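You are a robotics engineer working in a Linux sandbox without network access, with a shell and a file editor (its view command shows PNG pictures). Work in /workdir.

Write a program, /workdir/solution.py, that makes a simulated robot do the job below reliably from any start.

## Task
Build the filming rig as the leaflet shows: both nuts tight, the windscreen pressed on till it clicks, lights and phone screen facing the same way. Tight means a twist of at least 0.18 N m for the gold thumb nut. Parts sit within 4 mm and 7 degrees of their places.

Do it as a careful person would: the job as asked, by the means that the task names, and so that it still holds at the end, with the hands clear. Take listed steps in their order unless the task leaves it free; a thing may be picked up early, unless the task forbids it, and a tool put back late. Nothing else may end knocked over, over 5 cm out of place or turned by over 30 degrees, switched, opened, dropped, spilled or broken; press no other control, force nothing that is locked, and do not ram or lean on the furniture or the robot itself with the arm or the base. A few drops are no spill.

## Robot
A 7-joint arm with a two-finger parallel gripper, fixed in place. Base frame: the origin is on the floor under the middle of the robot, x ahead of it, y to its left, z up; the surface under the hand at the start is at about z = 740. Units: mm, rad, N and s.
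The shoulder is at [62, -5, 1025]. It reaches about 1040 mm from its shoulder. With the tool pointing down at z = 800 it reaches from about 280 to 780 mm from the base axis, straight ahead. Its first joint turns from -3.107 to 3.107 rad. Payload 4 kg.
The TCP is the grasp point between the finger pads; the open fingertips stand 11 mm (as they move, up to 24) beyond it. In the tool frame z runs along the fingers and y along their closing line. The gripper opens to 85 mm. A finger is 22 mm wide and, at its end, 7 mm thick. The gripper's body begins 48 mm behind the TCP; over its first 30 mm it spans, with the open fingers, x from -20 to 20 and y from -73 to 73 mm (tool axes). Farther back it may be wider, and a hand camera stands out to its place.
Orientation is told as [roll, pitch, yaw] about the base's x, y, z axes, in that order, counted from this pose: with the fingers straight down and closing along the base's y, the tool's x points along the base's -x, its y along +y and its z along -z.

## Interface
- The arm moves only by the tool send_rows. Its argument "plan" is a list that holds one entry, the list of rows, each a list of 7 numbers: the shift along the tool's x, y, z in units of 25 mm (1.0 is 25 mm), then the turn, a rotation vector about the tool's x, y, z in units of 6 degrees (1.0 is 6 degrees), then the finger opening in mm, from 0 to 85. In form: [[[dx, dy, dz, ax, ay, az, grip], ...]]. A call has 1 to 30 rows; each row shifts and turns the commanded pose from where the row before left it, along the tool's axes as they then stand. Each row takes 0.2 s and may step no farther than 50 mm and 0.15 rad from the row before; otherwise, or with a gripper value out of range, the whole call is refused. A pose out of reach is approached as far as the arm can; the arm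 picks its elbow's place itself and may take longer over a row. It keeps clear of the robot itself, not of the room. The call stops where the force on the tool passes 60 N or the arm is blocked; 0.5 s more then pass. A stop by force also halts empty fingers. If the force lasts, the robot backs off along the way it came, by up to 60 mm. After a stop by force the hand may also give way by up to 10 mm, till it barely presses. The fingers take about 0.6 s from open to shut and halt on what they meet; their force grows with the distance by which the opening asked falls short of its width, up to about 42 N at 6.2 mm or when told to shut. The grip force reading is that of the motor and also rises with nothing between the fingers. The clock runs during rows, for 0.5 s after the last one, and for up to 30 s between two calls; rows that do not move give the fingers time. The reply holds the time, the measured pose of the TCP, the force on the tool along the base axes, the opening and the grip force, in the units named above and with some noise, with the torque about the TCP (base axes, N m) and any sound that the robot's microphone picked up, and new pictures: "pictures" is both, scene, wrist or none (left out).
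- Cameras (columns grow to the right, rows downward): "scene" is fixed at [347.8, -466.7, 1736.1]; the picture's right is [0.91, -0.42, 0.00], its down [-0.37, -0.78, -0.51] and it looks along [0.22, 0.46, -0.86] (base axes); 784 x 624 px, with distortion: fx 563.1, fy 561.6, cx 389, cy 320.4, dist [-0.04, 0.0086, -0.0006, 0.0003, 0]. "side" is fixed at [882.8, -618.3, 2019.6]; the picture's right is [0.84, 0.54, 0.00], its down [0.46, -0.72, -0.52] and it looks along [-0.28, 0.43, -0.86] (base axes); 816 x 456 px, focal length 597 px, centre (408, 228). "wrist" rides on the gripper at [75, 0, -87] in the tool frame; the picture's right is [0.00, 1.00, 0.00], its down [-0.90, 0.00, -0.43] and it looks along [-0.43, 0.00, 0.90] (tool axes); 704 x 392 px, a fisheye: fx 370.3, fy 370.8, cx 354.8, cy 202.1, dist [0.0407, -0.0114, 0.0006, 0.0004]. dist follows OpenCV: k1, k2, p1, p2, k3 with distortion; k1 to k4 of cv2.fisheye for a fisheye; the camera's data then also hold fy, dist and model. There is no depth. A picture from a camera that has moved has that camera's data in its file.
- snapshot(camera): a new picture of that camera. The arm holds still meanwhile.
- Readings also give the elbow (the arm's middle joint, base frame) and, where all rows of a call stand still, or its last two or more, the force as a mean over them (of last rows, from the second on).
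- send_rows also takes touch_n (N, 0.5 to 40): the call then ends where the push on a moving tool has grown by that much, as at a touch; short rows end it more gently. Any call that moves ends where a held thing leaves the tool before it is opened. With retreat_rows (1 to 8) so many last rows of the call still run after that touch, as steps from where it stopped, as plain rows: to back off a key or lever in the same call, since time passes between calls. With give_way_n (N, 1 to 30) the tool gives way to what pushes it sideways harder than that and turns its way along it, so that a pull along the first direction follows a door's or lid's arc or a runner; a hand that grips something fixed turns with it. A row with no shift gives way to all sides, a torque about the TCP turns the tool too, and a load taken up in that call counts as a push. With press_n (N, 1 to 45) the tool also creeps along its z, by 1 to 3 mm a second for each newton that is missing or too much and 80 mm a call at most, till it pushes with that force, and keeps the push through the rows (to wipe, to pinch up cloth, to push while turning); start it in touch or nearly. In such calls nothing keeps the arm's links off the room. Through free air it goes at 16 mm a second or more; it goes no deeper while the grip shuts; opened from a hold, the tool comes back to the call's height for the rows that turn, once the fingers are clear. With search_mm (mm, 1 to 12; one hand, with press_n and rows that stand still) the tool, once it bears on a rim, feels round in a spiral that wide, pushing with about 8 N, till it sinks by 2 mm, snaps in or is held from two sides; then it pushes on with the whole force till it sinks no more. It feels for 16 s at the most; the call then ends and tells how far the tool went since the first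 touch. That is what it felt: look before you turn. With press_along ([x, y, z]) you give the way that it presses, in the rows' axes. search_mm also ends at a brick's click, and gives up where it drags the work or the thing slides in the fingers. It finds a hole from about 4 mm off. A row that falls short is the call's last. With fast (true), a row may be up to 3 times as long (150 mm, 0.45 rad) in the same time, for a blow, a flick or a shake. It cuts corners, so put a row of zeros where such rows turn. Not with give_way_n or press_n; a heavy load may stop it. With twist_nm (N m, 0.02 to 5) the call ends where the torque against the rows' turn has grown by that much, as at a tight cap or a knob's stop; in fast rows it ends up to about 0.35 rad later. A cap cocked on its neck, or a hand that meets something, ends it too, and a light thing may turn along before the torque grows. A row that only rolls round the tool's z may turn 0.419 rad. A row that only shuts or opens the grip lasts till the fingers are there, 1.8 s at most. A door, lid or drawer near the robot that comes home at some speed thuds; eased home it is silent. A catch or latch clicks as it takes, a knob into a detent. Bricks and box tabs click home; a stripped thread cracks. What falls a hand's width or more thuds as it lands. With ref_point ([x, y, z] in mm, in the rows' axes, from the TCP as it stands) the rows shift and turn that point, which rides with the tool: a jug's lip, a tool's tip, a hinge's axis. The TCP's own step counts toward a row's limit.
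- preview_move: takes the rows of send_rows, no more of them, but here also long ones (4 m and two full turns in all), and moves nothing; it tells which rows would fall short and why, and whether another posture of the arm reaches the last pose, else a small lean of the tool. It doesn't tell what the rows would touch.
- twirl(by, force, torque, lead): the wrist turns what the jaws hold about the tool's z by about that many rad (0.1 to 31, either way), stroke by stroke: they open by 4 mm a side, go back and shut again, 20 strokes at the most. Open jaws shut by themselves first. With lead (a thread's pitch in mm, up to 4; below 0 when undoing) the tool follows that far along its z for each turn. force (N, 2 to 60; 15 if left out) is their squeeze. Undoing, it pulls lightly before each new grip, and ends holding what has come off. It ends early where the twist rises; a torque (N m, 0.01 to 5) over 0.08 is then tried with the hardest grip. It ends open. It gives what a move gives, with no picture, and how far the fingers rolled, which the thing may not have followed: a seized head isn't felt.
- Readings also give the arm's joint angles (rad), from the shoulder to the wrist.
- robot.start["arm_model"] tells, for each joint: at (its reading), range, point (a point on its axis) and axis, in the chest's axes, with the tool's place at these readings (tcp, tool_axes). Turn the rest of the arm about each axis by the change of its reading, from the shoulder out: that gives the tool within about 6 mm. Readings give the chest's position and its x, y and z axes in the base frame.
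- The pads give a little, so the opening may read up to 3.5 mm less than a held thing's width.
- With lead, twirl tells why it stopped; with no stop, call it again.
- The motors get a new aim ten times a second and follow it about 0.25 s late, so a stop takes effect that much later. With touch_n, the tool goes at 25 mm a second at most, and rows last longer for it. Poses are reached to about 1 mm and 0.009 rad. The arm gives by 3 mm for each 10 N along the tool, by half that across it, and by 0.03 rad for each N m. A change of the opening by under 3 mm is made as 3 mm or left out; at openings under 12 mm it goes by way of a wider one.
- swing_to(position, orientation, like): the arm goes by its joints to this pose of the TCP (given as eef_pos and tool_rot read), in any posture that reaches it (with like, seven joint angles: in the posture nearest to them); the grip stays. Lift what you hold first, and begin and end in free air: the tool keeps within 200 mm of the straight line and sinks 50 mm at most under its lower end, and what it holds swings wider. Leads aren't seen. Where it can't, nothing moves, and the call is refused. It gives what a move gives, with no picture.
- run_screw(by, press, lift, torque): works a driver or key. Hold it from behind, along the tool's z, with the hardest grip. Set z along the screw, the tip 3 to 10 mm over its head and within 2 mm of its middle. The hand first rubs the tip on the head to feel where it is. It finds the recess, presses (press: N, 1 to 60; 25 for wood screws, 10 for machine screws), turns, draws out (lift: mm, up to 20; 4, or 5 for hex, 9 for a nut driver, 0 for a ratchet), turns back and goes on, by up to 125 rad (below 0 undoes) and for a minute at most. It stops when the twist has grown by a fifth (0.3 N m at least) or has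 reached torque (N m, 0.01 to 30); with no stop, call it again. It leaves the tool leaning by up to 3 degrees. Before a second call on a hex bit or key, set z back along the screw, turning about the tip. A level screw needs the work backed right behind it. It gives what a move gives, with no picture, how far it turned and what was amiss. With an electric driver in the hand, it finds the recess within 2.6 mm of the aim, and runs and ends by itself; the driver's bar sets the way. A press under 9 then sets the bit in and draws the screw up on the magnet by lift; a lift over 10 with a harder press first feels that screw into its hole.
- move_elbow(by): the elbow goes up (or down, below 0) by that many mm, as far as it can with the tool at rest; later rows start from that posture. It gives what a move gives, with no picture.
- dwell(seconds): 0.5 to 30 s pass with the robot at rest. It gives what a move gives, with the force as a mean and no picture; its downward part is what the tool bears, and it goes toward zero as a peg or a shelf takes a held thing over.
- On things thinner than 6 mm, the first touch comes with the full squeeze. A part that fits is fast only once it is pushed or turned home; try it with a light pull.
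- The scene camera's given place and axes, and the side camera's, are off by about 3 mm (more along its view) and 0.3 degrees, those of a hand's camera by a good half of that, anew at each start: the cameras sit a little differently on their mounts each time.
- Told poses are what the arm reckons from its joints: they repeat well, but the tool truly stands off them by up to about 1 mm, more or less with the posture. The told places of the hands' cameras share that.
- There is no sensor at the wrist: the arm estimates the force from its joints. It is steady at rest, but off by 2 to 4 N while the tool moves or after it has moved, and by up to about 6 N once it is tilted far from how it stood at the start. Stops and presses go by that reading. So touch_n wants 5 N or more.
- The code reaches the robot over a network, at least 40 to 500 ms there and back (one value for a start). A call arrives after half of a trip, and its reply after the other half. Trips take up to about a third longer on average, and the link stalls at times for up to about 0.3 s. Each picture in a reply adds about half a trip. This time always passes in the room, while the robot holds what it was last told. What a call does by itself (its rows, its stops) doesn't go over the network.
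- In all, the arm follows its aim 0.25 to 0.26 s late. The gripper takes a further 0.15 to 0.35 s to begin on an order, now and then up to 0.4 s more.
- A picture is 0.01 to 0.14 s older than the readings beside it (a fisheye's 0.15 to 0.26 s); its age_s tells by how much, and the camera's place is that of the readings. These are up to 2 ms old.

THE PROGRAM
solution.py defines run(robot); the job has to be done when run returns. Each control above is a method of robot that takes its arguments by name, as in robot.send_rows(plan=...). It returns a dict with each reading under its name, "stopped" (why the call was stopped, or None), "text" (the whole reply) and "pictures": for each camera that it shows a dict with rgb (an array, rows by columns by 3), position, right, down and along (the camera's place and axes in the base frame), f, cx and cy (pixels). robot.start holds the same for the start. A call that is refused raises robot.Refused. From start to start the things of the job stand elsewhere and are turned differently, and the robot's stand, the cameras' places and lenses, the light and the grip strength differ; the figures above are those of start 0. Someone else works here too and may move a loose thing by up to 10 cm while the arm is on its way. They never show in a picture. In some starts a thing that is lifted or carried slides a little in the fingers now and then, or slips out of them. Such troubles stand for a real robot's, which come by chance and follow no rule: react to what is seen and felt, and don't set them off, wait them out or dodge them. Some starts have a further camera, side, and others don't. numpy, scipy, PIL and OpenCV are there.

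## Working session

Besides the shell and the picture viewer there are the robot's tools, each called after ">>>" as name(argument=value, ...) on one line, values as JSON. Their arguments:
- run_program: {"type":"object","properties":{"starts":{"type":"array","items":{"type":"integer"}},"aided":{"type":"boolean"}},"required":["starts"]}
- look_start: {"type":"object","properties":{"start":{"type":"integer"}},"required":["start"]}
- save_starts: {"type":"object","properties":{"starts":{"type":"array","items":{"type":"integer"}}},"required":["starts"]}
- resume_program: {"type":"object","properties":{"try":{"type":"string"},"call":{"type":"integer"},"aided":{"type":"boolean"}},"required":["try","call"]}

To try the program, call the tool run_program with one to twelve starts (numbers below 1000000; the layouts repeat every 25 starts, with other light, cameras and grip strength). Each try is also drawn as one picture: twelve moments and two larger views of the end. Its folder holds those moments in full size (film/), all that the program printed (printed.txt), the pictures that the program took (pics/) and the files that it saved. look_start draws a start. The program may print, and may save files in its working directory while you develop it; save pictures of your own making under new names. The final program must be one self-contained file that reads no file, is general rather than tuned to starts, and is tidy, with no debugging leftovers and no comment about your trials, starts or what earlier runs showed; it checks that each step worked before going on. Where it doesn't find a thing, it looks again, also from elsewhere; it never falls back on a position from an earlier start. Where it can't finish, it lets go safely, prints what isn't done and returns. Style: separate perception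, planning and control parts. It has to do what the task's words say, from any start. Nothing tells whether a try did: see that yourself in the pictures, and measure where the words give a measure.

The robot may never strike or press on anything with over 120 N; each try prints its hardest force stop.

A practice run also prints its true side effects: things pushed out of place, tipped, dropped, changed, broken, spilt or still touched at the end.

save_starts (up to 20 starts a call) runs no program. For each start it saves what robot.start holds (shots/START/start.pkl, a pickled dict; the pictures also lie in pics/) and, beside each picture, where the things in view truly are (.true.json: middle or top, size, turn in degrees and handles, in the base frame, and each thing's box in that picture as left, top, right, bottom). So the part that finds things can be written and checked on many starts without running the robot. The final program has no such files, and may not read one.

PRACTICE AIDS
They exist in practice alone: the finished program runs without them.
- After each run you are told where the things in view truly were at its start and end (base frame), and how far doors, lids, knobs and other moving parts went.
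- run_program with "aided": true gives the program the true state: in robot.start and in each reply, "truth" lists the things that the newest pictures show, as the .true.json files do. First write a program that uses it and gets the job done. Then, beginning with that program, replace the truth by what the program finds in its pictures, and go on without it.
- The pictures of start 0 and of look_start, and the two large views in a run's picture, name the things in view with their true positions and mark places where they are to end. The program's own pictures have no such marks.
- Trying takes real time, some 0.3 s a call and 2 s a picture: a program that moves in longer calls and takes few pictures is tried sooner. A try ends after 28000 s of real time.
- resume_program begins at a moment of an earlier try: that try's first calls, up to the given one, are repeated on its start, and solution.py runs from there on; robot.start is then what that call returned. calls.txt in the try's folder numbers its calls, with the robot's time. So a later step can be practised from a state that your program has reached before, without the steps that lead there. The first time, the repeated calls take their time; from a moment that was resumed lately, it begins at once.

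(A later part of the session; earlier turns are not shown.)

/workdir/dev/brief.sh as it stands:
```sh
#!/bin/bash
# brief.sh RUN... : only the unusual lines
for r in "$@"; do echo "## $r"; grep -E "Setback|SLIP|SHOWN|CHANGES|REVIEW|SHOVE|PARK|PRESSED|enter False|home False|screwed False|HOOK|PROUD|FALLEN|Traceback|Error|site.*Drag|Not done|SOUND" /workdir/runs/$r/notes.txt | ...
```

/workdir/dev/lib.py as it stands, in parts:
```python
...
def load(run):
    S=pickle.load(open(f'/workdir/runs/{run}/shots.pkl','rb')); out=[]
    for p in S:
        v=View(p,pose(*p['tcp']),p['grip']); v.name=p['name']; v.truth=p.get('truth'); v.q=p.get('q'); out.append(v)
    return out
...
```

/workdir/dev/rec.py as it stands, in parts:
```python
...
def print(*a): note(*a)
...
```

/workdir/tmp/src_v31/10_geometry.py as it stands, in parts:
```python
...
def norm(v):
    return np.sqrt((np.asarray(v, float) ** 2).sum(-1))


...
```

>>> run_program(starts=[233,234,235,236,237,238,239,240,241])

```text
start 233: the program ran to its end; ended at 1061 s after 379 calls; force stops 0; side effects: none; picture: runs/033_start233/film.png
truly, at the start (base frame, mm): filming rig base middle [438.0, 49.0, 786.0], turned -6.0 degrees; white battery pack middle [562.0, 185.0, 752.0], turned 163.0 degrees; pink rig bar middle [665.0, 85.0, 748.0], turned -90.0 degrees; stand ring light middle [558.0, -391.0, 827.0], turned 174.0 degrees; blue phone cradle middle [743.0, -226.0, 773.0], turned 114.0 degrees; grey fill light middle [603.0, -11.0, 751.0], turned 176.0 degrees; red microphone mount middle [657.0, -186.0, 760.0], turned 9.0 degrees; black pop shield middle [585.0, -122.0, 806.0], turned 174.0 degrees; purple phone middle [538.0, 504.0, 814.0], turned 6.0 degrees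; yellow light filter middle [545.0, 435.0, 780.0], turned 6.0 degrees; silver pencil microphone middle [549.0, 389.0, 797.0], turned 6.0 degrees; gold thumb nut middle [578.0, 280.0, 747.0], turned 96.0 degrees; gold thumb nut middle [455.0, -217.0, 747.0], turned -174.0 degrees; orange windscreen middle [333.0, 233.0, 760.0], turned 158.0 degrees; peg block middle [571.0, -257.0, 751.0], turned -96.0 degrees; filming rig leaflet middle [836.0, 88.0, 873.0], turned -78.0 degrees
truly, at the end (base frame, mm): filming rig base middle [438.0, 50.0, 786.0], turned -6.0 degrees; white battery pack middle [438.0, 50.0, 766.0], turned 174.0 degrees; pink rig bar middle [438.0, 49.0, 814.0], turned 174.0 degrees; stand ring light middle [261.0, 67.0, 887.0], turned -5.0 degrees; blue phone cradle middle [438.0, 49.0, 840.0], turned 173.0 degrees; grey fill light middle [615.0, 31.0, 847.0], turned -6.0 degrees; red microphone mount middle [554.0, 21.0, 837.0], turned -6.0 degrees; black pop shield middle [551.0, -3.0, 894.0], turned 174.0 degrees; purple phone middle [437.0, 49.0, 912.0], turned -7.0 degrees; yellow light filter middle [614.0, 25.0, 876.0], turned -7.0 degrees; silver pencil microphone middle [555.0, 37.0, 889.0], turned -6.0 degrees; gold thumb nut middle [368.0, 57.0, 829.0], turned 83.0 degrees; gold thumb nut middle [507.0, 43.0, 829.0], turned 160.0 degrees; orange windscreen middle [555.0, 37.0, 936.0], turned -149.0 degrees; peg block middle [571.0, -257.0, 751.0], turned -96.0 degrees
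[379] The rig is built.

start 234: the program ran to its end; ended at 1236 s after 425 calls; force stops 0; side effects: none; picture: runs/033_start234/film.png
truly, at the start (base frame, mm): filming rig base middle [559.0, 145.0, 786.0], turned -93.0 degrees; white battery pack middle [672.0, 376.0, 752.0], turned -108.0 degrees; pink rig bar middle [426.0, 225.0, 748.0], turned -102.0 degrees; stand ring light middle [599.0, -306.0, 827.0], turned 178.0 degrees; blue phone cradle middle [370.0, -143.0, 773.0], turned 37.0 degrees; grey fill light middle [710.0, -83.0, 751.0], turned 80.0 degrees; red microphone mount middle [667.0, 46.0, 760.0], turned -3.0 degrees; black pop shield middle [609.0, -36.0, 806.0], turned 178.0 degrees; purple phone middle [550.0, 564.0, 814.0], turned 11.0 degrees; yellow light filter middle [564.0, 495.0, 780.0], turned 11.0 degrees; silver pencil microphone middle [573.0, 450.0, 797.0], turned 11.0 degrees; gold thumb nut middle [720.0, 63.0, 747.0], turned -77.0 degrees; gold thumb nut middle [454.0, -48.0, 747.0], turned 33.0 degrees; orange windscreen middle [451.0, 529.0, 760.0], turned 80.0 degrees; peg block middle [604.0, -171.0, 751.0], turned -92.0 degrees; white cube charger middle [505.0, -585.0, 758.0], turned -75.0 degrees
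truly, at the end (base frame, mm): filming rig base middle [560.0, 145.0, 786.0], turned -93.0 degrees; white battery pack middle [560.0, 145.0, 766.0], turned -93.0 degrees; pink rig bar middle [560.0, 145.0, 814.0], turned -93.0 degrees; stand ring light middle [568.0, 323.0, 887.0], turned -92.0 degrees; blue phone cradle middle [560.0, 145.0, 840.0], turned 87.0 degrees; grey fill light middle [552.0, -33.0, 847.0], turned -93.0 degrees; red microphone mount middle [539.0, 28.0, 837.0], turned -93.0 degrees; black pop shield middle [515.0, 30.0, 894.0], turned -93.0 degrees; purple phone middle [560.0, 145.0, 912.0], turned -93.0 degrees; yellow light filter middle [546.0, -33.0, 876.0], turned 87.0 degrees; silver pencil microphone middle [555.0, 27.0, 889.0], turned -5.0 degrees; gold thumb nut middle [557.0, 75.0, 829.0], turned -103.0 degrees; gold thumb nut middle [563.0, 215.0, 829.0], turned 35.0 degrees; orange windscreen middle [555.0, 27.0, 936.0], turned 14.0 degrees; filming rig leaflet middle [865.0, 196.0, 873.0], turned -95.0 degrees; peg block middle [604.0, -171.0, 751.0], turned -92.0 degrees
[425] The rig is built.

start 235: the program ran to its end; ended at 1125 s after 392 calls; force stops 0; side effects: none; picture: runs/033_start235/film.png
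truly, at the start (base frame, mm): filming rig base middle [452.0, 166.0, 786.0], turned -149.0 degrees; white battery pack middle [484.0, 335.0, 752.0], turned -5.0 degrees; pink rig bar middle [665.0, 135.0, 748.0], turned -90.0 degrees; stand ring light middle [597.0, -315.0, 827.0], turned 180.0 degrees; blue phone cradle middle [711.0, -66.0, 773.0], turned -85.0 degrees; grey fill light middle [641.0, -395.0, 751.0], turned -53.0 degrees; red microphone mount middle [756.0, -208.0, 760.0], turned -67.0 degrees; black pop shield middle [597.0, -45.0, 806.0], turned 180.0 degrees; purple phone middle [587.0, 521.0, 814.0], turned -6.0 degrees; yellow light filter middle [580.0, 452.0, 780.0], turned -6.0 degrees; silver pencil microphone middle [575.0, 406.0, 797.0], turned -6.0 degrees; gold thumb nut middle [407.0, -39.0, 747.0], turned 26.0 degrees; gold thumb nut middle [524.0, -1.0, 747.0], turned -160.0 degrees; orange windscreen middle [560.0, 599.0, 760.0], turned -140.0 degrees; peg block middle [597.0, -180.0, 751.0], turned -90.0 degrees; filming rig leaflet middle [858.0, 186.0, 873.0], turned -94.0 degrees
truly, at the end (base frame, mm): filming rig base middle [453.0, 166.0, 786.0], turned -150.0 degrees; white battery pack middle [453.0, 166.0, 766.0], turned 30.0 degrees; pink rig bar middle [453.0, 166.0, 814.0], turned -149.0 degrees; stand ring light middle [300.0, 75.0, 887.0], turned 31.0 degrees; blue phone cradle middle [453.0, 166.0, 840.0], turned -150.0 degrees; grey fill light middle [606.0, 256.0, 847.0], turned 31.0 degrees; red microphone mount middle [563.0, 212.0, 837.0], turned 31.0 degrees; black pop shield middle [575.0, 191.0, 894.0], turned -149.0 degrees; purple phone middle [453.0, 166.0, 912.0], turned 30.0 degrees; yellow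 light filter middle [610.0, 250.0, 876.0], turned 31.0 degrees; silver pencil microphone middle [555.0, 226.0, 889.0], turned 2.0 degrees; gold thumb nut middle [392.0, 130.0, 829.0], turned 12.0 degrees; gold thumb nut middle [513.0, 201.0, 829.0], turned -168.0 degrees; orange windscreen middle [555.0, 226.0, 936.0], turned -111.0 degrees; filming rig leaflet middle [858.0, 186.0, 873.0], turned -94.0 degrees; peg block middle [597.0, -180.0, 751.0], turned -90.0 degrees
[392] The rig is built.

start 236: the program ran to its end; ended at 1448 s after 504 calls; force stops 0; side effects: none; picture: runs/033_start236/film.png
truly, at the start (base frame, mm): filming rig base middle [608.0, 138.0, 786.0], turned -90.0 degrees; white battery pack middle [372.0, 173.0, 752.0], turned -128.0 degrees; pink rig bar middle [715.0, 135.0, 748.0], turned -90.0 degrees; stand ring light middle [621.0, -347.0, 827.0], turned -175.0 degrees; blue phone cradle middle [452.0, -33.0, 773.0], turned -112.0 degrees; grey fill light middle [486.0, -242.0, 751.0], turned -113.0 degrees; red microphone mount middle [539.0, -8.0, 760.0], turned -109.0 degrees; black pop shield middle [598.0, -78.0, 806.0], turned -175.0 degrees; purple phone middle [649.0, 476.0, 814.0], turned -20.0 degrees; yellow light filter middle [625.0, 410.0, 780.0], turned -20.0 degrees; silver pencil microphone middle [609.0, 367.0, 797.0], turned -20.0 degrees; gold thumb nut middle [488.0, 187.0, 747.0], turned -90.0 degrees; gold thumb nut middle [799.0, -38.0, 747.0], turned -88.0 degrees; orange windscreen middle [537.0, 623.0, 760.0], turned -114.0 degrees; peg block middle [609.0, -213.0, 751.0], turned -85.0 degrees
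truly, at the end (base frame, mm): filming rig base middle [568.0, 143.0, 786.0], turned -114.0 degrees; white battery pack middle [568.0, 143.0, 766.0], turned -114.0 degrees; pink rig bar middle [567.0, 143.0, 814.0], turned -114.0 degrees; stand ring light middle [496.0, -20.0, 887.0], turned 66.0 degrees; blue phone cradle middle [567.0, 143.0, 840.0], turned -114.0 degrees; grey fill light middle [639.0, 306.0, 847.0], turned 66.0 degrees; red microphone mount middle [629.0, 245.0, 837.0], turned 66.0 degrees; black pop shield middle [651.0, 235.0, 894.0], turned -114.0 degrees; purple phone middle [566.0, 143.0, 912.0], turned 66.0 degrees; yellow light filter middle [645.0, 303.0, 876.0], turned 66.0 degrees; silver pencil microphone middle [615.0, 251.0, 889.0], turned -24.0 degrees; gold thumb nut middle [539.0, 79.0, 829.0], turned -91.0 degrees; gold thumb nut middle [596.0, 207.0, 829.0], turned -122.0 degrees; orange windscreen middle [615.0, 251.0, 936.0], turned -171.0 degrees; filming rig leaflet middle [907.0, 266.0, 873.0], turned -79.0 degrees; peg block middle [609.0, -213.0, 751.0], turned -85.0 degrees
[504] The rig is built.

start 237: the program ran to its end; ended at 1455 s after 487 calls; force stops 0; side effects: none; picture: runs/033_start237/film.png
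truly, at the start (base frame, mm): filming rig base middle [616.0, 61.0, 786.0], turned -83.0 degrees; white battery pack middle [830.0, 315.0, 752.0], turned 15.0 degrees; pink rig bar middle [737.0, 110.0, 748.0], turned 88.0 degrees; stand ring light middle [654.0, -364.0, 827.0], turned -179.0 degrees; blue phone cradle middle [759.0, -284.0, 773.0], turned 120.0 degrees; grey fill light middle [455.0, -28.0, 751.0], turned 157.0 degrees; red microphone mount middle [436.0, -147.0, 760.0], turned 57.0 degrees; black pop shield middle [650.0, -94.0, 806.0], turned -179.0 degrees; purple phone middle [533.0, 328.0, 814.0], turned -32.0 degrees; yellow light filter middle [496.0, 269.0, 780.0], turned -32.0 degrees; silver pencil microphone middle [471.0, 230.0, 797.0], turned -32.0 degrees; gold thumb nut middle [543.0, -138.0, 747.0], turned 15.0 degrees; gold thumb nut middle [450.0, 76.0, 747.0], turned 147.0 degrees; orange windscreen middle [691.0, 549.0, 760.0], turned -156.0 degrees; slotted block middle [500.0, 276.0, 752.0], turned 58.0 degrees
truly, at the end (base frame, mm): filming rig base middle [601.0, 58.0, 786.0], turned -92.0 degrees; white battery pack middle [601.0, 58.0, 766.0], turned 88.0 degrees; pink rig bar middle [601.0, 58.0, 814.0], turned 88.0 degrees; stand ring light middle [594.0, -119.0, 887.0], turned 87.0 degrees; blue phone cradle middle [601.0, 59.0, 840.0], turned 88.0 degrees; grey fill light middle [608.0, 236.0, 847.0], turned 88.0 degrees; red microphone mount middle [621.0, 176.0, 837.0], turned 88.0 degrees; black pop shield middle [645.0, 175.0, 894.0], turned 88.0 degrees; purple phone middle [600.0, 59.0, 912.0], turned 88.0 degrees; yellow light filter middle [614.0, 236.0, 876.0], turned 88.0 degrees; silver pencil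 microphone middle [606.0, 177.0, 889.0], turned -30.0 degrees; gold thumb nut middle [598.0, -12.0, 829.0], turned 2.0 degrees; gold thumb nut middle [604.0, 128.0, 829.0], turned 136.0 degrees; orange windscreen middle [606.0, 177.0, 936.0], turned 141.0 degrees; filming rig leaflet middle [931.0, -6.0, 873.0], turned -80.0 degrees; peg block middle [652.0, -229.0, 751.0], turned -89.0 degrees
[487] The rig is built.

start 238: the program ran to its end; ended at 1164 s after 418 calls; force stops 0; side effects: none; picture: runs/033_start238/film.png
truly, at the start (base frame, mm): filming rig base middle [485.0, 179.0, 786.0], turned 75.0 degrees; white battery pack middle [361.0, 433.0, 752.0], turned 145.0 degrees; pink rig bar middle [660.0, 106.0, 748.0], turned 92.0 degrees; stand ring light middle [594.0, -333.0, 827.0], turned -172.0 degrees; blue phone cradle middle [346.0, -124.0, 773.0], turned 80.0 degrees; grey fill light middle [421.0, -5.0, 751.0], turned 105.0 degrees; red microphone mount middle [745.0, -217.0, 760.0], turned 55.0 degrees; black pop shield middle [554.0, -66.0, 806.0], turned -172.0 degrees; purple phone middle [594.0, 552.0, 814.0], turned -3.0 degrees; yellow light filter middle [591.0, 482.0, 780.0], turned -3.0 degrees; silver pencil microphone middle [589.0, 436.0, 797.0], turned -3.0 degrees; gold thumb nut middle [506.0, 17.0, 747.0], turned -43.0 degrees; gold thumb nut middle [705.0, -131.0, 747.0], turned -104.0 degrees; orange windscreen middle [576.0, 347.0, 760.0], turned 2.0 degrees; peg block middle [574.0, -200.0, 751.0], turned -82.0 degrees
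truly, at the end (base frame, mm): filming rig base middle [485.0, 179.0, 786.0], turned 76.0 degrees; white battery pack middle [486.0, 179.0, 766.0], turned -104.0 degrees; pink rig bar middle [485.0, 178.0, 814.0], turned 76.0 degrees; stand ring light middle [441.0, 6.0, 887.0], turned 76.0 degrees; blue phone cradle middle [485.0, 179.0, 840.0], turned 76.0 degrees; grey fill light middle [530.0, 351.0, 847.0], turned 76.0 degrees; red microphone mount middle [529.0, 289.0, 837.0], turned 76.0 degrees; black pop shield middle [553.0, 283.0, 894.0], turned -104.0 degrees; purple phone middle [485.0, 179.0, 912.0], turned 76.0 degrees; yellow light filter middle [536.0, 350.0, 876.0], turned 76.0 degrees; silver pencil microphone middle [514.0, 293.0, 889.0], turned -14.0 degrees; gold thumb nut middle [503.0, 247.0, 829.0], turned -69.0 degrees; gold thumb nut middle [468.0, 111.0, 829.0], turned -131.0 degrees; orange windscreen middle [514.0, 293.0, 936.0], turned 23.0 degrees; filming rig leaflet middle [811.0, 184.0, 873.0], turned -95.0 degrees
[418] The rig is built.

start 239: the program ran to its end; ended at 1262 s after 430 calls; force stops 0; side effects: none; picture: runs/033_start239/film.png
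truly, at the start (base frame, mm): filming rig base middle [447.0, 40.0, 786.0], turned 12.0 degrees; white battery pack middle [348.0, 348.0, 752.0], turned -55.0 degrees; pink rig bar middle [665.0, 35.0, 748.0], turned -90.0 degrees; stand ring light middle [602.0, -365.0, 827.0], turned -179.0 degrees; blue phone cradle middle [480.0, -144.0, 773.0], turned -77.0 degrees; grey fill light middle [367.0, -143.0, 751.0], turned -114.0 degrees; red microphone mount middle [530.0, -314.0, 760.0], turned 94.0 degrees; black pop shield middle [598.0, -95.0, 806.0], turned -179.0 degrees; purple phone middle [714.0, 407.0, 814.0], turned -34.0 degrees; yellow light filter middle [674.0, 349.0, 780.0], turned -34.0 degrees; silver pencil microphone middle [648.0, 311.0, 797.0], turned -34.0 degrees; gold thumb nut middle [535.0, -147.0, 747.0], turned 173.0 degrees; gold thumb nut middle [728.0, -78.0, 747.0], turned 126.0 degrees; orange windscreen middle [483.0, 262.0, 760.0], turned 146.0 degrees; slotted block middle [679.0, 356.0, 752.0], turned 56.0 degrees
truly, at the end (base frame, mm): filming rig base middle [447.0, 40.0, 786.0], turned 13.0 degrees; white battery pack middle [448.0, 40.0, 766.0], turned -167.0 degrees; pink rig bar middle [448.0, 41.0, 814.0], turned 13.0 degrees; stand ring light middle [274.0, 2.0, 887.0], turned 12.0 degrees; blue phone cradle middle [448.0, 40.0, 840.0], turned 13.0 degrees; grey fill light middle [622.0, 79.0, 847.0], turned 13.0 degrees; red microphone mount middle [566.0, 51.0, 837.0], turned 13.0 degrees; black pop shield middle [572.0, 27.0, 894.0], turned -167.0 degrees; purple phone middle [449.0, 40.0, 912.0], turned 13.0 degrees; yellow light filter middle [623.0, 73.0, 876.0], turned 12.0 degrees; silver pencil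 microphone middle [562.0, 66.0, 889.0], turned -47.0 degrees; gold thumb nut middle [516.0, 55.0, 829.0], turned 170.0 degrees; gold thumb nut middle [379.0, 25.0, 829.0], turned 123.0 degrees; orange windscreen middle [563.0, 66.0, 936.0], turned 96.0 degrees; peg block middle [600.0, -230.0, 751.0], turned -89.0 degrees; filming rig leaflet middle [875.0, -33.0, 873.0], turned -86.0 degrees
[430] The rig is built.

start 240: the program ran to its end; ended at 1431 s after 472 calls; force stops 0; side effects: none; picture: runs/033_start240/film.png
truly, at the start (base frame, mm): filming rig base middle [562.0, 185.0, 786.0], turned -90.0 degrees; white battery pack middle [521.0, 647.0, 752.0], turned -132.0 degrees; pink rig bar middle [701.0, 259.0, 748.0], turned 90.0 degrees; stand ring light middle [599.0, -304.0, 827.0], turned -179.0 degrees; blue phone cradle middle [464.0, -67.0, 773.0], turned -109.0 degrees; grey fill light middle [769.0, -208.0, 751.0], turned -137.0 degrees; red microphone mount middle [512.0, 27.0, 760.0], turned 84.0 degrees; black pop shield middle [593.0, -34.0, 806.0], turned -179.0 degrees; purple phone middle [531.0, 497.0, 814.0], turned 10.0 degrees; yellow light filter middle [543.0, 428.0, 780.0], turned 10.0 degrees; silver pencil microphone middle [551.0, 382.0, 797.0], turned 10.0 degrees; gold thumb nut middle [626.0, 325.0, 747.0], turned 142.0 degrees; gold thumb nut middle [395.0, 133.0, 747.0], turned 137.0 degrees; orange windscreen middle [371.0, 357.0, 760.0], turned -148.0 degrees; slotted block middle [542.0, 437.0, 752.0], turned 100.0 degrees; filming rig leaflet middle [836.0, 323.0, 873.0], turned -89.0 degrees
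truly, at the end (base frame, mm): filming rig base middle [576.0, 188.0, 786.0], turned -99.0 degrees; white battery pack middle [576.0, 189.0, 766.0], turned -99.0 degrees; pink rig bar middle [577.0, 188.0, 814.0], turned 81.0 degrees; stand ring light middle [604.0, 364.0, 887.0], turned -99.0 degrees; blue phone cradle middle [576.0, 188.0, 840.0], turned -99.0 degrees; grey fill light middle [548.0, 13.0, 847.0], turned -99.0 degrees; red microphone mount middle [543.0, 74.0, 837.0], turned -99.0 degrees; black pop shield middle [519.0, 78.0, 894.0], turned -99.0 degrees; purple phone middle [576.0, 189.0, 912.0], turned -99.0 degrees; yellow light filter middle [543.0, 14.0, 876.0], turned 80.0 degrees; silver pencil microphone middle [558.0, 72.0, 889.0], turned -8.0 degrees; gold thumb nut middle [566.0, 119.0, 829.0], turned 110.0 degrees; gold thumb nut middle [587.0, 257.0, 829.0], turned 110.0 degrees; orange windscreen middle [558.0, 72.0, 936.0], turned 176.0 degrees; filming rig leaflet middle [836.0, 323.0, 873.0], turned -89.0 degrees; peg block middle [596.0, -169.0, 751.0], turned -89.0 degrees
[472] The rig is built.

start 241: the program ran to its end; ended at 1264 s after 408 calls; force stops 0; side effects: none; picture: runs/033_start241/film.png
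truly, at the start (base frame, mm): filming rig base middle [414.0, -464.0, 786.0], turned -137.0 degrees; white battery pack middle [393.0, -248.0, 752.0], turned 100.0 degrees; pink rig bar middle [486.0, -533.0, 748.0], turned -136.0 degrees; stand ring light middle [130.0, -777.0, 827.0], turned 134.0 degrees; blue phone cradle middle [369.0, -801.0, 773.0], turned -54.0 degrees; grey fill light middle [206.0, -409.0, 751.0], turned 19.0 degrees; red microphone mount middle [37.0, -650.0, 760.0], turned -114.0 degrees; black pop shield middle [324.0, -588.0, 806.0], turned 134.0 degrees; purple phone middle [680.0, -164.0, 814.0], turned -34.0 degrees; yellow light filter middle [641.0, -222.0, 780.0], turned -34.0 degrees; silver pencil microphone middle [616.0, -260.0, 797.0], turned -34.0 degrees; gold thumb nut middle [146.0, -497.0, 747.0], turned 125.0 degrees; gold thumb nut middle [194.0, -537.0, 747.0], turned 15.0 degrees; orange windscreen middle [659.0, 6.0, 760.0], turned -13.0 degrees
truly, at the end (base frame, mm): filming rig base middle [402.0, -453.0, 786.0], turned -147.0 degrees; white battery pack middle [402.0, -453.0, 766.0], turned 33.0 degrees; pink rig bar middle [402.0, -452.0, 814.0], turned -147.0 degrees; stand ring light middle [551.0, -355.0, 887.0], turned -147.0 degrees; blue phone cradle middle [402.0, -452.0, 840.0], turned 33.0 degrees; grey fill light middle [252.0, -549.0, 847.0], turned -146.0 degrees; red microphone mount middle [295.0, -503.0, 837.0], turned -147.0 degrees; black pop shield middle [281.0, -483.0, 894.0], turned -147.0 degrees; purple phone middle [402.0, -451.0, 912.0], turned -147.0 degrees; yellow light filter middle [249.0, -545.0, 876.0], turned 34.0 degrees; silver pencil microphone middle [303.0,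 -516.0, 889.0], turned -57.0 degrees; gold thumb nut middle [344.0, -491.0, 829.0], turned 117.0 degrees; gold thumb nut middle [461.0, -414.0, 829.0], turned 2.0 degrees; orange windscreen middle [303.0, -516.0, 936.0], turned -97.0 degrees; filming rig leaflet middle [643.0, -625.0, 873.0], turned -124.0 degrees; peg block middle [227.0, -682.0, 751.0], turned -136.0 degrees
[408] The rig is built.
```

```bash
cd /workdir; export OMP_NUM_THREADS=1; N=8 W=110 dev/brief.sh $(cd runs; ls -d 033_*); cat > tmp/a.py <<'E'
import pickle,glob,numpy as np,collections
seen=collections.defaultdict(dict)
for f in sorted(glob.glob('runs/0[23]*/log.pkl')):
    try: D=pickle.load(open(f,'rb'))
    except Exception: continue
    n=int(f.split('start')[1].split('/')[0].split('_')[0]); T=D['states'].get('end')
    if not T or T[1]['table'] is None: continue
    T=T[1]['table']
    for e in D['log'][:30]:
        if e and not isinstance(e[2],str):
            for t in e[2].get('truth') or []:
                if not any(k in t['name'] for k in ('rig','battery pack','ring light','cradle','fill light','mount','pop','phone','filter','microphone','nut','windscreen','block')):
                    c=np.array(t['centre']); seen[n%25][t['name']]=(((c-T[:3,3])@T[:3,:3])[:2].round().tolist(),t['size'],round(np.hypot(c[0]-60,c[1])))
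for k in sorted(seen): print(k,seen[k])
E
python tmp/a.py; grep -h twirl runs/033_start233/notes.txt | cut -c1-200; python - <<'E'
import pickle
D=pickle.load(open('runs/033_start233/log.pkl','rb'))
L=[e for e in D['log'] if e[0]=='twirl']; print(L[-1][1]); print(L[-1][2]['text'])
E
```

```text
## 033_start233
## 033_start234
[68]   home False 4.7
[80]   PRESSED battery 35.0 short 0.67 []
[280]   PRESSED ring light 20.0 short 0.31 []
## 033_start235
[181]   load SLIP [ 3.27 -0.06 -3.71] [ 0.02 -0.01  0.05] 
[185]   SHOWN [ 0.37 -0.19 -0.25] [ 0.09 -0.13  0.04] 
[193]   home False -0.06
[207]   PRESSED fill light 20.0 short -0.24 []
## 033_start236
[20] site (np.float64(1.0), Drag(side=-1, angle=-0.4188790204786391, slide=0), ['thumb nut', 'fill light']) cp
[199]   enter False ((0, 0),) [True, False] short 12.12 [ 0.78 -0.43]
[205]   SHOWN [ 0.77  0.32 -0.44] [6.34 0.03 7.13] 
[213]   home False -0.28
[226]   PRESSED microphone mount 13.0 short -0.79 []
[292]   load SLIP [-4.96  0.01  0.99] [ 0.01 -0.04  0.1 ] 
[297]   SHOWN [-6.7  -1.13  0.38] [ 0.36 -1.68  0.54] 
[301]   load SLIP [-6.9   0.21 -0.26] [-0.05 -0.02 -0.04] 
## 033_start237
[20] site (np.float64(1.0), Drag(side=-1, angle=-0.17453292519943295, slide=0), []) cpu 59.83
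[50] SOUND thud
[51] Setback: the battery slipped out of the fingers.
[246]   load SLIP [-7.99  0.04 -0.09] [-0.14 -1.51  0.34] 
[250]   SHOWN [-16.92  -0.78  -2.34] [ 0.15 -6.15  0.37] 
[258]   home False -1.15
[270]   PRESSED ring light 20.0 short -0.56 []
[283]   load SLIP [-0.07 -0.23  3.26] [ 0.15  0.2  -0.  ] 
## 033_start238
[201]   load SLIP [ 4.23 -0.15  2.69] [ 0.13  4.88 -0.01] 
[205]   SHOWN [ 4.37 -0.1   2.41] [0.29 4.87 0.3 ] 
[214]   home False -0.9
[226]   PRESSED fill light 20.0 short -0.92 []
## 033_start239
[66]   home False 2.69
[79]   PRESSED battery 35.0 short 0.24 []
[94]   load SLIP [-0.13  0.04  2.57] [ 0.01  0.08 -0.13] 
[98]   SHOWN [-0.47 -0.22  3.23] [ 0.52 -0.17 -0.09] 
[106]   home False 0.19
[117]   PRESSED bar 20.0 short 0.25 []
[389]   load SLIP [ 0.19 -0.4   5.79] [ 0.33 -0.03 -0.  ] 
[394]   SHOWN [ 0.56 -0.36  4.64] [ 0.26  1.89 -0.  ] 
## 033_start240
[20] site (np.float64(-1.0), Drag(side=1, angle=-0.17453292519943295, slide=0), ['thumb nut', 'microphone moun
[127]   home False 3.65
[140]   PRESSED battery 35.0 short 0.89 []
[322]   PRESSED ring light 20.0 short 1.03 []
## 033_start241
[19] site (np.float64(-1.0), Drag(side=-1, angle=-0.17453292519943295, slide=0), ['fill light']) cpu 72.37
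0 {'yellow card safe': ([734.0, 62.0], [62.0, 32.0, 21.0], 885)}
1 {'yellow card safe': ([737.0, 59.0], [62.0, 32.0, 21.0], 885)}
3 {'white cube charger': ([771.0, -144.0], [30.0, 30.0, 36.0], 696), 'white watch strap carton': ([771.0, -39.0], [96.0, 30.0, 24.0], 767)}
4 {'white cube charger': ([773.0, -144.0], [30.0, 30.0, 36.0], 805), 'yellow card safe': ([738.0, 61.0], [62.0, 32.0, 21.0], 922)}
7 {'yellow card safe': ([735.0, 62.0], [62.0, 32.0, 21.0], 885)}
10 {'yellow card safe': ([735.0, 63.0], [62.0, 32.0, 21.0], 885), 'white watch strap carton': ([770.0, -37.0], [96.0, 30.0, 24.0], 840)}
11 {'white watch strap carton': ([771.0, -36.0], [96.0, 30.0, 24.0], 874), 'white cube charger': ([771.0, -141.0], [30.0, 30.0, 36.0], 805), 'yellow card safe': ([736.0, 64.0], [62.0, 32.0, 21.0], 922)}
18 {'yellow card safe': ([737.0, 59.0], [62.0, 32.0, 21.0], 940), 'white cube charger': ([772.0, -146.0], [30.0, 30.0, 36.0], 822)}
19 {'yellow card safe': ([736.0, 60.0], [62.0, 32.0, 21.0], 820)}
20 {'white cube charger': ([768.0, -143.0], [30.0, 30.0, 36.0], 775)}
[110]     twirl 16.75 None
[111]     twirl 15.71 None
[112]     twirl 5.17 the twist at the wrist rose to the torque asked for
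[133]     twirl 16.41 None
[134]     twirl 15.71 None
[135]     twirl 5.62 the twist at the wrist rose to the torque asked for
{'by': 31, 'force': 20, 'torque': 0.3, 'lead': 1.25}
time: 613.1
eef_pos: [367.8, 56.7, 850.7]
tool_rot: [0.005, -0.002, 0.616]
ft_force: [0.3, 0.2, -0.9]
mean force: [0.17, 0.1, -0.86]
ft_torque: [-0.05, -0.1, 0.03]
grip_width: 41.7
grip_force: 0.1
joint angles: [0.92, 0.471, 1.002, 2.241, -0.618, 0.735, -2.012]
elbow: [184.9, 151.2, 1397.1]
chest position: [0.0, -0.0, 1024.9]
chest axes: [[1.0, 0.0, 0.0], [0.0, 1.0, 0.0], [0.0, 0.0, 1.0]]
fingers rolled: 5.62
strokes: 4
stopped: the twist at the wrist rose to the torque asked for
```

```bash
cd /workdir; cat > solution.py <<'E'
import numpy as np
def run(robot):
    def rows(az,n=3,**k): return robot.send_rows(plan=[[[0,0,0,0,0,az/6,0]]+[[0,0,0,0,0,0,0]]*n],**k)
    def yaw():
        r=rows(0,pictures='wrist'); p=np.array(r['eef_pos'])
        return [(t['yaw'],t['centre'][2]) for t in r['truth'] if 'nut' in t['name'] and np.linalg.norm(t['centre'][:2]-p[:2])<10]
    def tz(): return np.mean([rows(0,0)['ft_torque'][2] for _ in range(5)])
    print('open %.3f'%np.mean([robot.dwell(seconds=.5)['ft_torque'][2] for _ in range(5)]))
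    rows(0,5); print('shut %.3f'%tz(),yaw())
    out=[]
    for k in range(14): rows(-0.4); out.append('%.2f'%tz())
    print('undo',out,yaw())
    out=[]
    for k in range(8): rows(-4); out.append('%.2f'%tz())
    print('undo 4 deg',out,yaw())
    out=[]
    for k in range(16): rows(3); out.append('%.2f@%s'%(tz(),yaw()[0][0]))
    print('tighten',out)
E
```

```text
(no output)
```

>>> resume_program(try="033_start233", call=135, aided=true)

```text
start 233: the program ran to its end; ended at 859 s after 258 calls; force stops 0; side effects: rig nut0 is still touched; picture: runs/034_start233/film.png
truly, at the start (base frame, mm): filming rig base middle [438.0, 49.0, 786.0], turned -6.0 degrees; white battery pack middle [562.0, 185.0, 752.0], turned 163.0 degrees; pink rig bar middle [665.0, 85.0, 748.0], turned -90.0 degrees; stand ring light middle [558.0, -391.0, 827.0], turned 174.0 degrees; blue phone cradle middle [743.0, -226.0, 773.0], turned 114.0 degrees; grey fill light middle [603.0, -11.0, 751.0], turned 176.0 degrees; red microphone mount middle [657.0, -186.0, 760.0], turned 9.0 degrees; black pop shield middle [585.0, -122.0, 806.0], turned 174.0 degrees; purple phone middle [538.0, 504.0, 814.0], turned 6.0 degrees; yellow light filter middle [545.0, 435.0, 780.0], turned 6.0 degrees; silver pencil microphone middle [549.0, 389.0, 797.0], turned 6.0 degrees; gold thumb nut middle [578.0, 280.0, 747.0], turned 96.0 degrees; gold thumb nut middle [455.0, -217.0, 747.0], turned -174.0 degrees; orange windscreen middle [333.0, 233.0, 760.0], turned 158.0 degrees; peg block middle [571.0, -257.0, 751.0], turned -96.0 degrees; filming rig leaflet middle [836.0, 88.0, 873.0], turned -78.0 degrees
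truly, at the end (base frame, mm): filming rig base middle [438.0, 50.0, 786.0], turned -6.0 degrees; white battery pack middle [438.0, 50.0, 768.0], turned 174.0 degrees; pink rig bar middle [438.0, 50.0, 814.0], turned 175.0 degrees; stand ring light middle [558.0, -391.0, 827.0], turned 174.0 degrees; blue phone cradle middle [743.0, -226.0, 773.0], turned 114.0 degrees; grey fill light middle [354.0, -369.0, 781.0], turned -17.0 degrees; red microphone mount middle [657.0, -186.0, 760.0], turned 9.0 degrees; black pop shield middle [585.0, -122.0, 806.0], turned 174.0 degrees; purple phone middle [538.0, 504.0, 814.0], turned 6.0 degrees; yellow light filter middle [545.0, 435.0, 780.0], turned 6.0 degrees; silver pencil microphone middle [549.0, 389.0, 797.0], turned 6.0 degrees; gold thumb nut middle [368.0, 57.0, 829.0], turned 83.0 degrees; gold thumb nut middle [507.0, 43.0, 829.0], turned 158.0 degrees; orange windscreen middle [333.0, 233.0, 760.0], turned 158.0 degrees; peg block middle [571.0, -257.0, 751.0], turned -96.0 degrees; slotted block middle [544.0, 444.0, 752.0], turned 96.0 degrees
open 0.092
shut 0.120 [(82.0, 829.0)]
undo ['0.13', '0.07', '-0.00', '-0.07', '0.00', '0.05', '0.00', '0.03', '-0.09', '-0.02', '-0.04', '-0.05', '-0.05', '-0.05'] [(83.0, 829.0)]
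undo 4 deg ['-0.10', '-0.05', '0.11', '0.04', '-0.01', '0.06', '0.08', '0.03'] [(117.0, 830.0)]
tighten ['0.01@115.0', '0.02@112.0', '0.08@109.0', '0.17@106.0', '0.08@103.0', '0.05@100.0', '0.08@91.0', '-0.06@92.0', '0.01@91.0', '0.18@89.0', '0.11@87.0', '0.26@85.0', '0.29@83.0', '0.18@83.0', '0.13@83.0', '0.10@83.0']
```

```bash
cd /workdir; grep -A14 "seat 0" runs/033_start233/notes.txt | grep -E "push|home|enter|seated" | cut -c1-120; cat > solution.py <<'E'
import numpy as np
def run(robot):
    G=[41.7]
    def rows(az,n=3,**k): return robot.send_rows(plan=[[[0,0,0,0,0,az/6,G[0]]]+[[0,0,0,0,0,0,G[0]]]*n],**k)
    def yaw():
        r=rows(0,pictures='wrist'); p=np.array(r['eef_pos'])
        return [t['yaw'] for t in r['truth'] if ('nut' in t['name'] and np.linalg.norm(t['centre'][:2]-p[:2])<10) or 'base' in t['name']], round(np.degrees(r['tool_rot'][2]),1), r['grip_width']
    def tz():
        v=[rows(0,0)['ft_torque'][2] for _ in range(40)]; return '%.3f+-%.3f'%(np.mean(v),np.std(v)/6.3)
    rows(-8); print('open back',tz()); rows(8); print('open forward',tz())
    G[0]=0; rows(0,5); print('shut',tz(),yaw())
    for a in (1,1,1,2,3,4): rows(a); print('tighten',a,tz(),yaw())
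    for tw in (.18,.25,.35):
        r=robot.send_rows(plan=[[[0,0,0,0,0,.1,0]]*30],twist_nm=tw); print(tw,r['stopped'],r['ft_torque'][2],yaw())
        G[0]=41; rows(0,5); rows(-8); G[0]=0; rows(0,5)
E
```

```text
[59]   enter True ((0, 0),) [True, False] short 6.18 [0.45 0.07]
[64]     push 24 felt 22.1 over floor 4.4
[64]   home True 1.38
[67]   seated battery 0.83(0.95/0.96/62) [1.12 0.11 0.9 ] [-0.09 -0.29 -0.09] 
```

>>> resume_program(try="033_start233", call=135, aided=true)

```text
start 233: the program ran to its end; ended at 952 s after 391 calls; force stops 0; side effects: rig nut0 is still touched; picture: runs/035_start233/film.png
truly, at the start (base frame, mm): filming rig base middle [438.0, 49.0, 786.0], turned -6.0 degrees; white battery pack middle [562.0, 185.0, 752.0], turned 163.0 degrees; pink rig bar middle [665.0, 85.0, 748.0], turned -90.0 degrees; stand ring light middle [558.0, -391.0, 827.0], turned 174.0 degrees; blue phone cradle middle [743.0, -226.0, 773.0], turned 114.0 degrees; grey fill light middle [603.0, -11.0, 751.0], turned 176.0 degrees; red microphone mount middle [657.0, -186.0, 760.0], turned 9.0 degrees; black pop shield middle [585.0, -122.0, 806.0], turned 174.0 degrees; purple phone middle [538.0, 504.0, 814.0], turned 6.0 degrees; yellow light filter middle [545.0, 435.0, 780.0], turned 6.0 degrees; silver pencil microphone middle [549.0, 389.0, 797.0], turned 6.0 degrees; gold thumb nut middle [578.0, 280.0, 747.0], turned 96.0 degrees; gold thumb nut middle [455.0, -217.0, 747.0], turned -174.0 degrees; orange windscreen middle [333.0, 233.0, 760.0], turned 158.0 degrees; peg block middle [571.0, -257.0, 751.0], turned -96.0 degrees; filming rig leaflet middle [836.0, 88.0, 873.0], turned -78.0 degrees
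truly, at the end (base frame, mm): filming rig base middle [438.0, 50.0, 786.0], turned -6.0 degrees; white battery pack middle [438.0, 50.0, 768.0], turned 174.0 degrees; pink rig bar middle [438.0, 50.0, 814.0], turned 175.0 degrees; stand ring light middle [558.0, -391.0, 827.0], turned 174.0 degrees; blue phone cradle middle [743.0, -226.0, 773.0], turned 114.0 degrees; grey fill light middle [354.0, -369.0, 781.0], turned -17.0 degrees; red microphone mount middle [657.0, -186.0, 760.0], turned 9.0 degrees; black pop shield middle [585.0, -122.0, 806.0], turned 174.0 degrees; purple phone middle [538.0, 504.0, 814.0], turned 6.0 degrees; yellow light filter middle [545.0, 435.0, 780.0], turned 6.0 degrees; silver pencil microphone middle [549.0, 389.0, 797.0], turned 6.0 degrees; gold thumb nut middle [368.0, 57.0, 829.0], turned 80.0 degrees; gold thumb nut middle [507.0, 43.0, 829.0], turned 158.0 degrees; orange windscreen middle [333.0, 233.0, 760.0], turned 158.0 degrees; peg block middle [571.0, -257.0, 751.0], turned -96.0 degrees; slotted block middle [544.0, 444.0, 752.0], turned 96.0 degrees
open back 0.067+-0.001
open forward 0.090+-0.002
shut 0.112+-0.018 ([-6.0, 82.0], np.float64(36.5), 27.3)
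tighten 1 0.119+-0.020 ([-6.0, 82.0], np.float64(35.5), 27.3)
tighten 1 0.153+-0.020 ([-6.0, 81.0], np.float64(34.6), 27.3)
tighten 1 0.198+-0.022 ([-6.0, 81.0], np.float64(33.7), 27.3)
tighten 2 0.205+-0.018 ([-6.0, 80.0], np.float64(31.4), 27.6)
tighten 3 0.162+-0.018 ([-6.0, 80.0], np.float64(28.6), 27.6)
tighten 4 0.212+-0.019 ([-6.0, 80.0], np.float64(24.3), 27.9)
0.18 stopped in row 3: the torque grew by the amount asked; the commanded pose is now the measured one -0.01 ([-6.0, 80.0], np.float64(24.0), 27.9)
0.25 stopped in row 3: the torque grew by the amount asked; the commanded pose is now the measured one 0.07 ([-6.0, 80.0], np.float64(32.1), 27.3)
0.35 stopped in row 15: the torque grew by the amount asked; the commanded pose is now the measured one -0.04 ([-6.0, 80.0], np.float64(32.8), 27.3)
```

```bash
cd /workdir && ls && cat dev/build.sh && wc -l src/* && cat solution.py | head -60
```

```text
__pycache__
dev
pics
runs
shots
shown.pkl
solution.py
src
start0
tmp
#!/bin/bash
# usage: build.sh final | build.sh STOP [RUN SEAT]
cd /workdir
if [ "$1" = final ]; then cat src/*.py > solution.py; else
cat src/*.py dev/rec.py $EXTRA > solution.py
python3 - "$@" >> solution.py <<'P'
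import sys,pickle,base64
print('STOP =',sys.argv[1]); s=None
if len(sys.argv)>2:
    k=sys.argv[3]; n,s=pickle.load(open(f'runs/{sys.argv[2]}/log.pkl','rb'))['states'][int(k) if k.isdigit() else k]; s=base64.b64encode(pickle.dumps(s)); print('resume at own call',n,file=sys.stderr)
print('STATE =',s)
P
fi
python3 -c "import solution" && wc -l solution.py
    13 src/00_head.py
   277 src/10_geometry.py
   281 src/20_parts.py
   270 src/30_camera.py
   240 src/40_finding.py
   169 src/45_world.py
    85 src/47_closeup.py
   162 src/48_load.py
    62 src/50_kinematics.py
   203 src/55_space.py
   193 src/60_grasps.py
   272 src/65_steps.py
   129 src/70_arm.py
   355 src/75_worker.py
   216 src/80_fitting.py
   139 src/90_job.py
  3066 total
import numpy as np
def run(robot):
    G=[41.7]
    def rows(az,n=3,**k): return robot.send_rows(plan=[[[0,0,0,0,0,az/6,G[0]]]+[[0,0,0,0,0,0,G[0]]]*n],**k)
    def yaw():
        r=rows(0,pictures='wrist'); p=np.array(r['eef_pos'])
        return [t['yaw'] for t in r['truth'] if ('nut' in t['name'] and np.linalg.norm(t['centre'][:2]-p[:2])<10) or 'base' in t['name']], round(np.degrees(r['tool_rot'][2]),1), r['grip_width']
    def tz():
        v=[rows(0,0)['ft_torque'][2] for _ in range(40)]; return '%.3f+-%.3f'%(np.mean(v),np.std(v)/6.3)
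    rows(-8); print('open back',tz()); rows(8); print('open forward',tz())
    G[0]=0; rows(0,5); print('shut',tz(),yaw())
    for a in (1,1,1,2,3,4): rows(a); print('tighten',a,tz(),yaw())
    for tw in (.18,.25,.35):
        r=robot.send_rows(plan=[[[0,0,0,0,0,.1,0]]*30],twist_nm=tw); print(tw,r['stopped'],r['ft_torque'][2],yaw())
        G[0]=41; rows(0,5); rows(-8); G[0]=0; rows(0,5)
```

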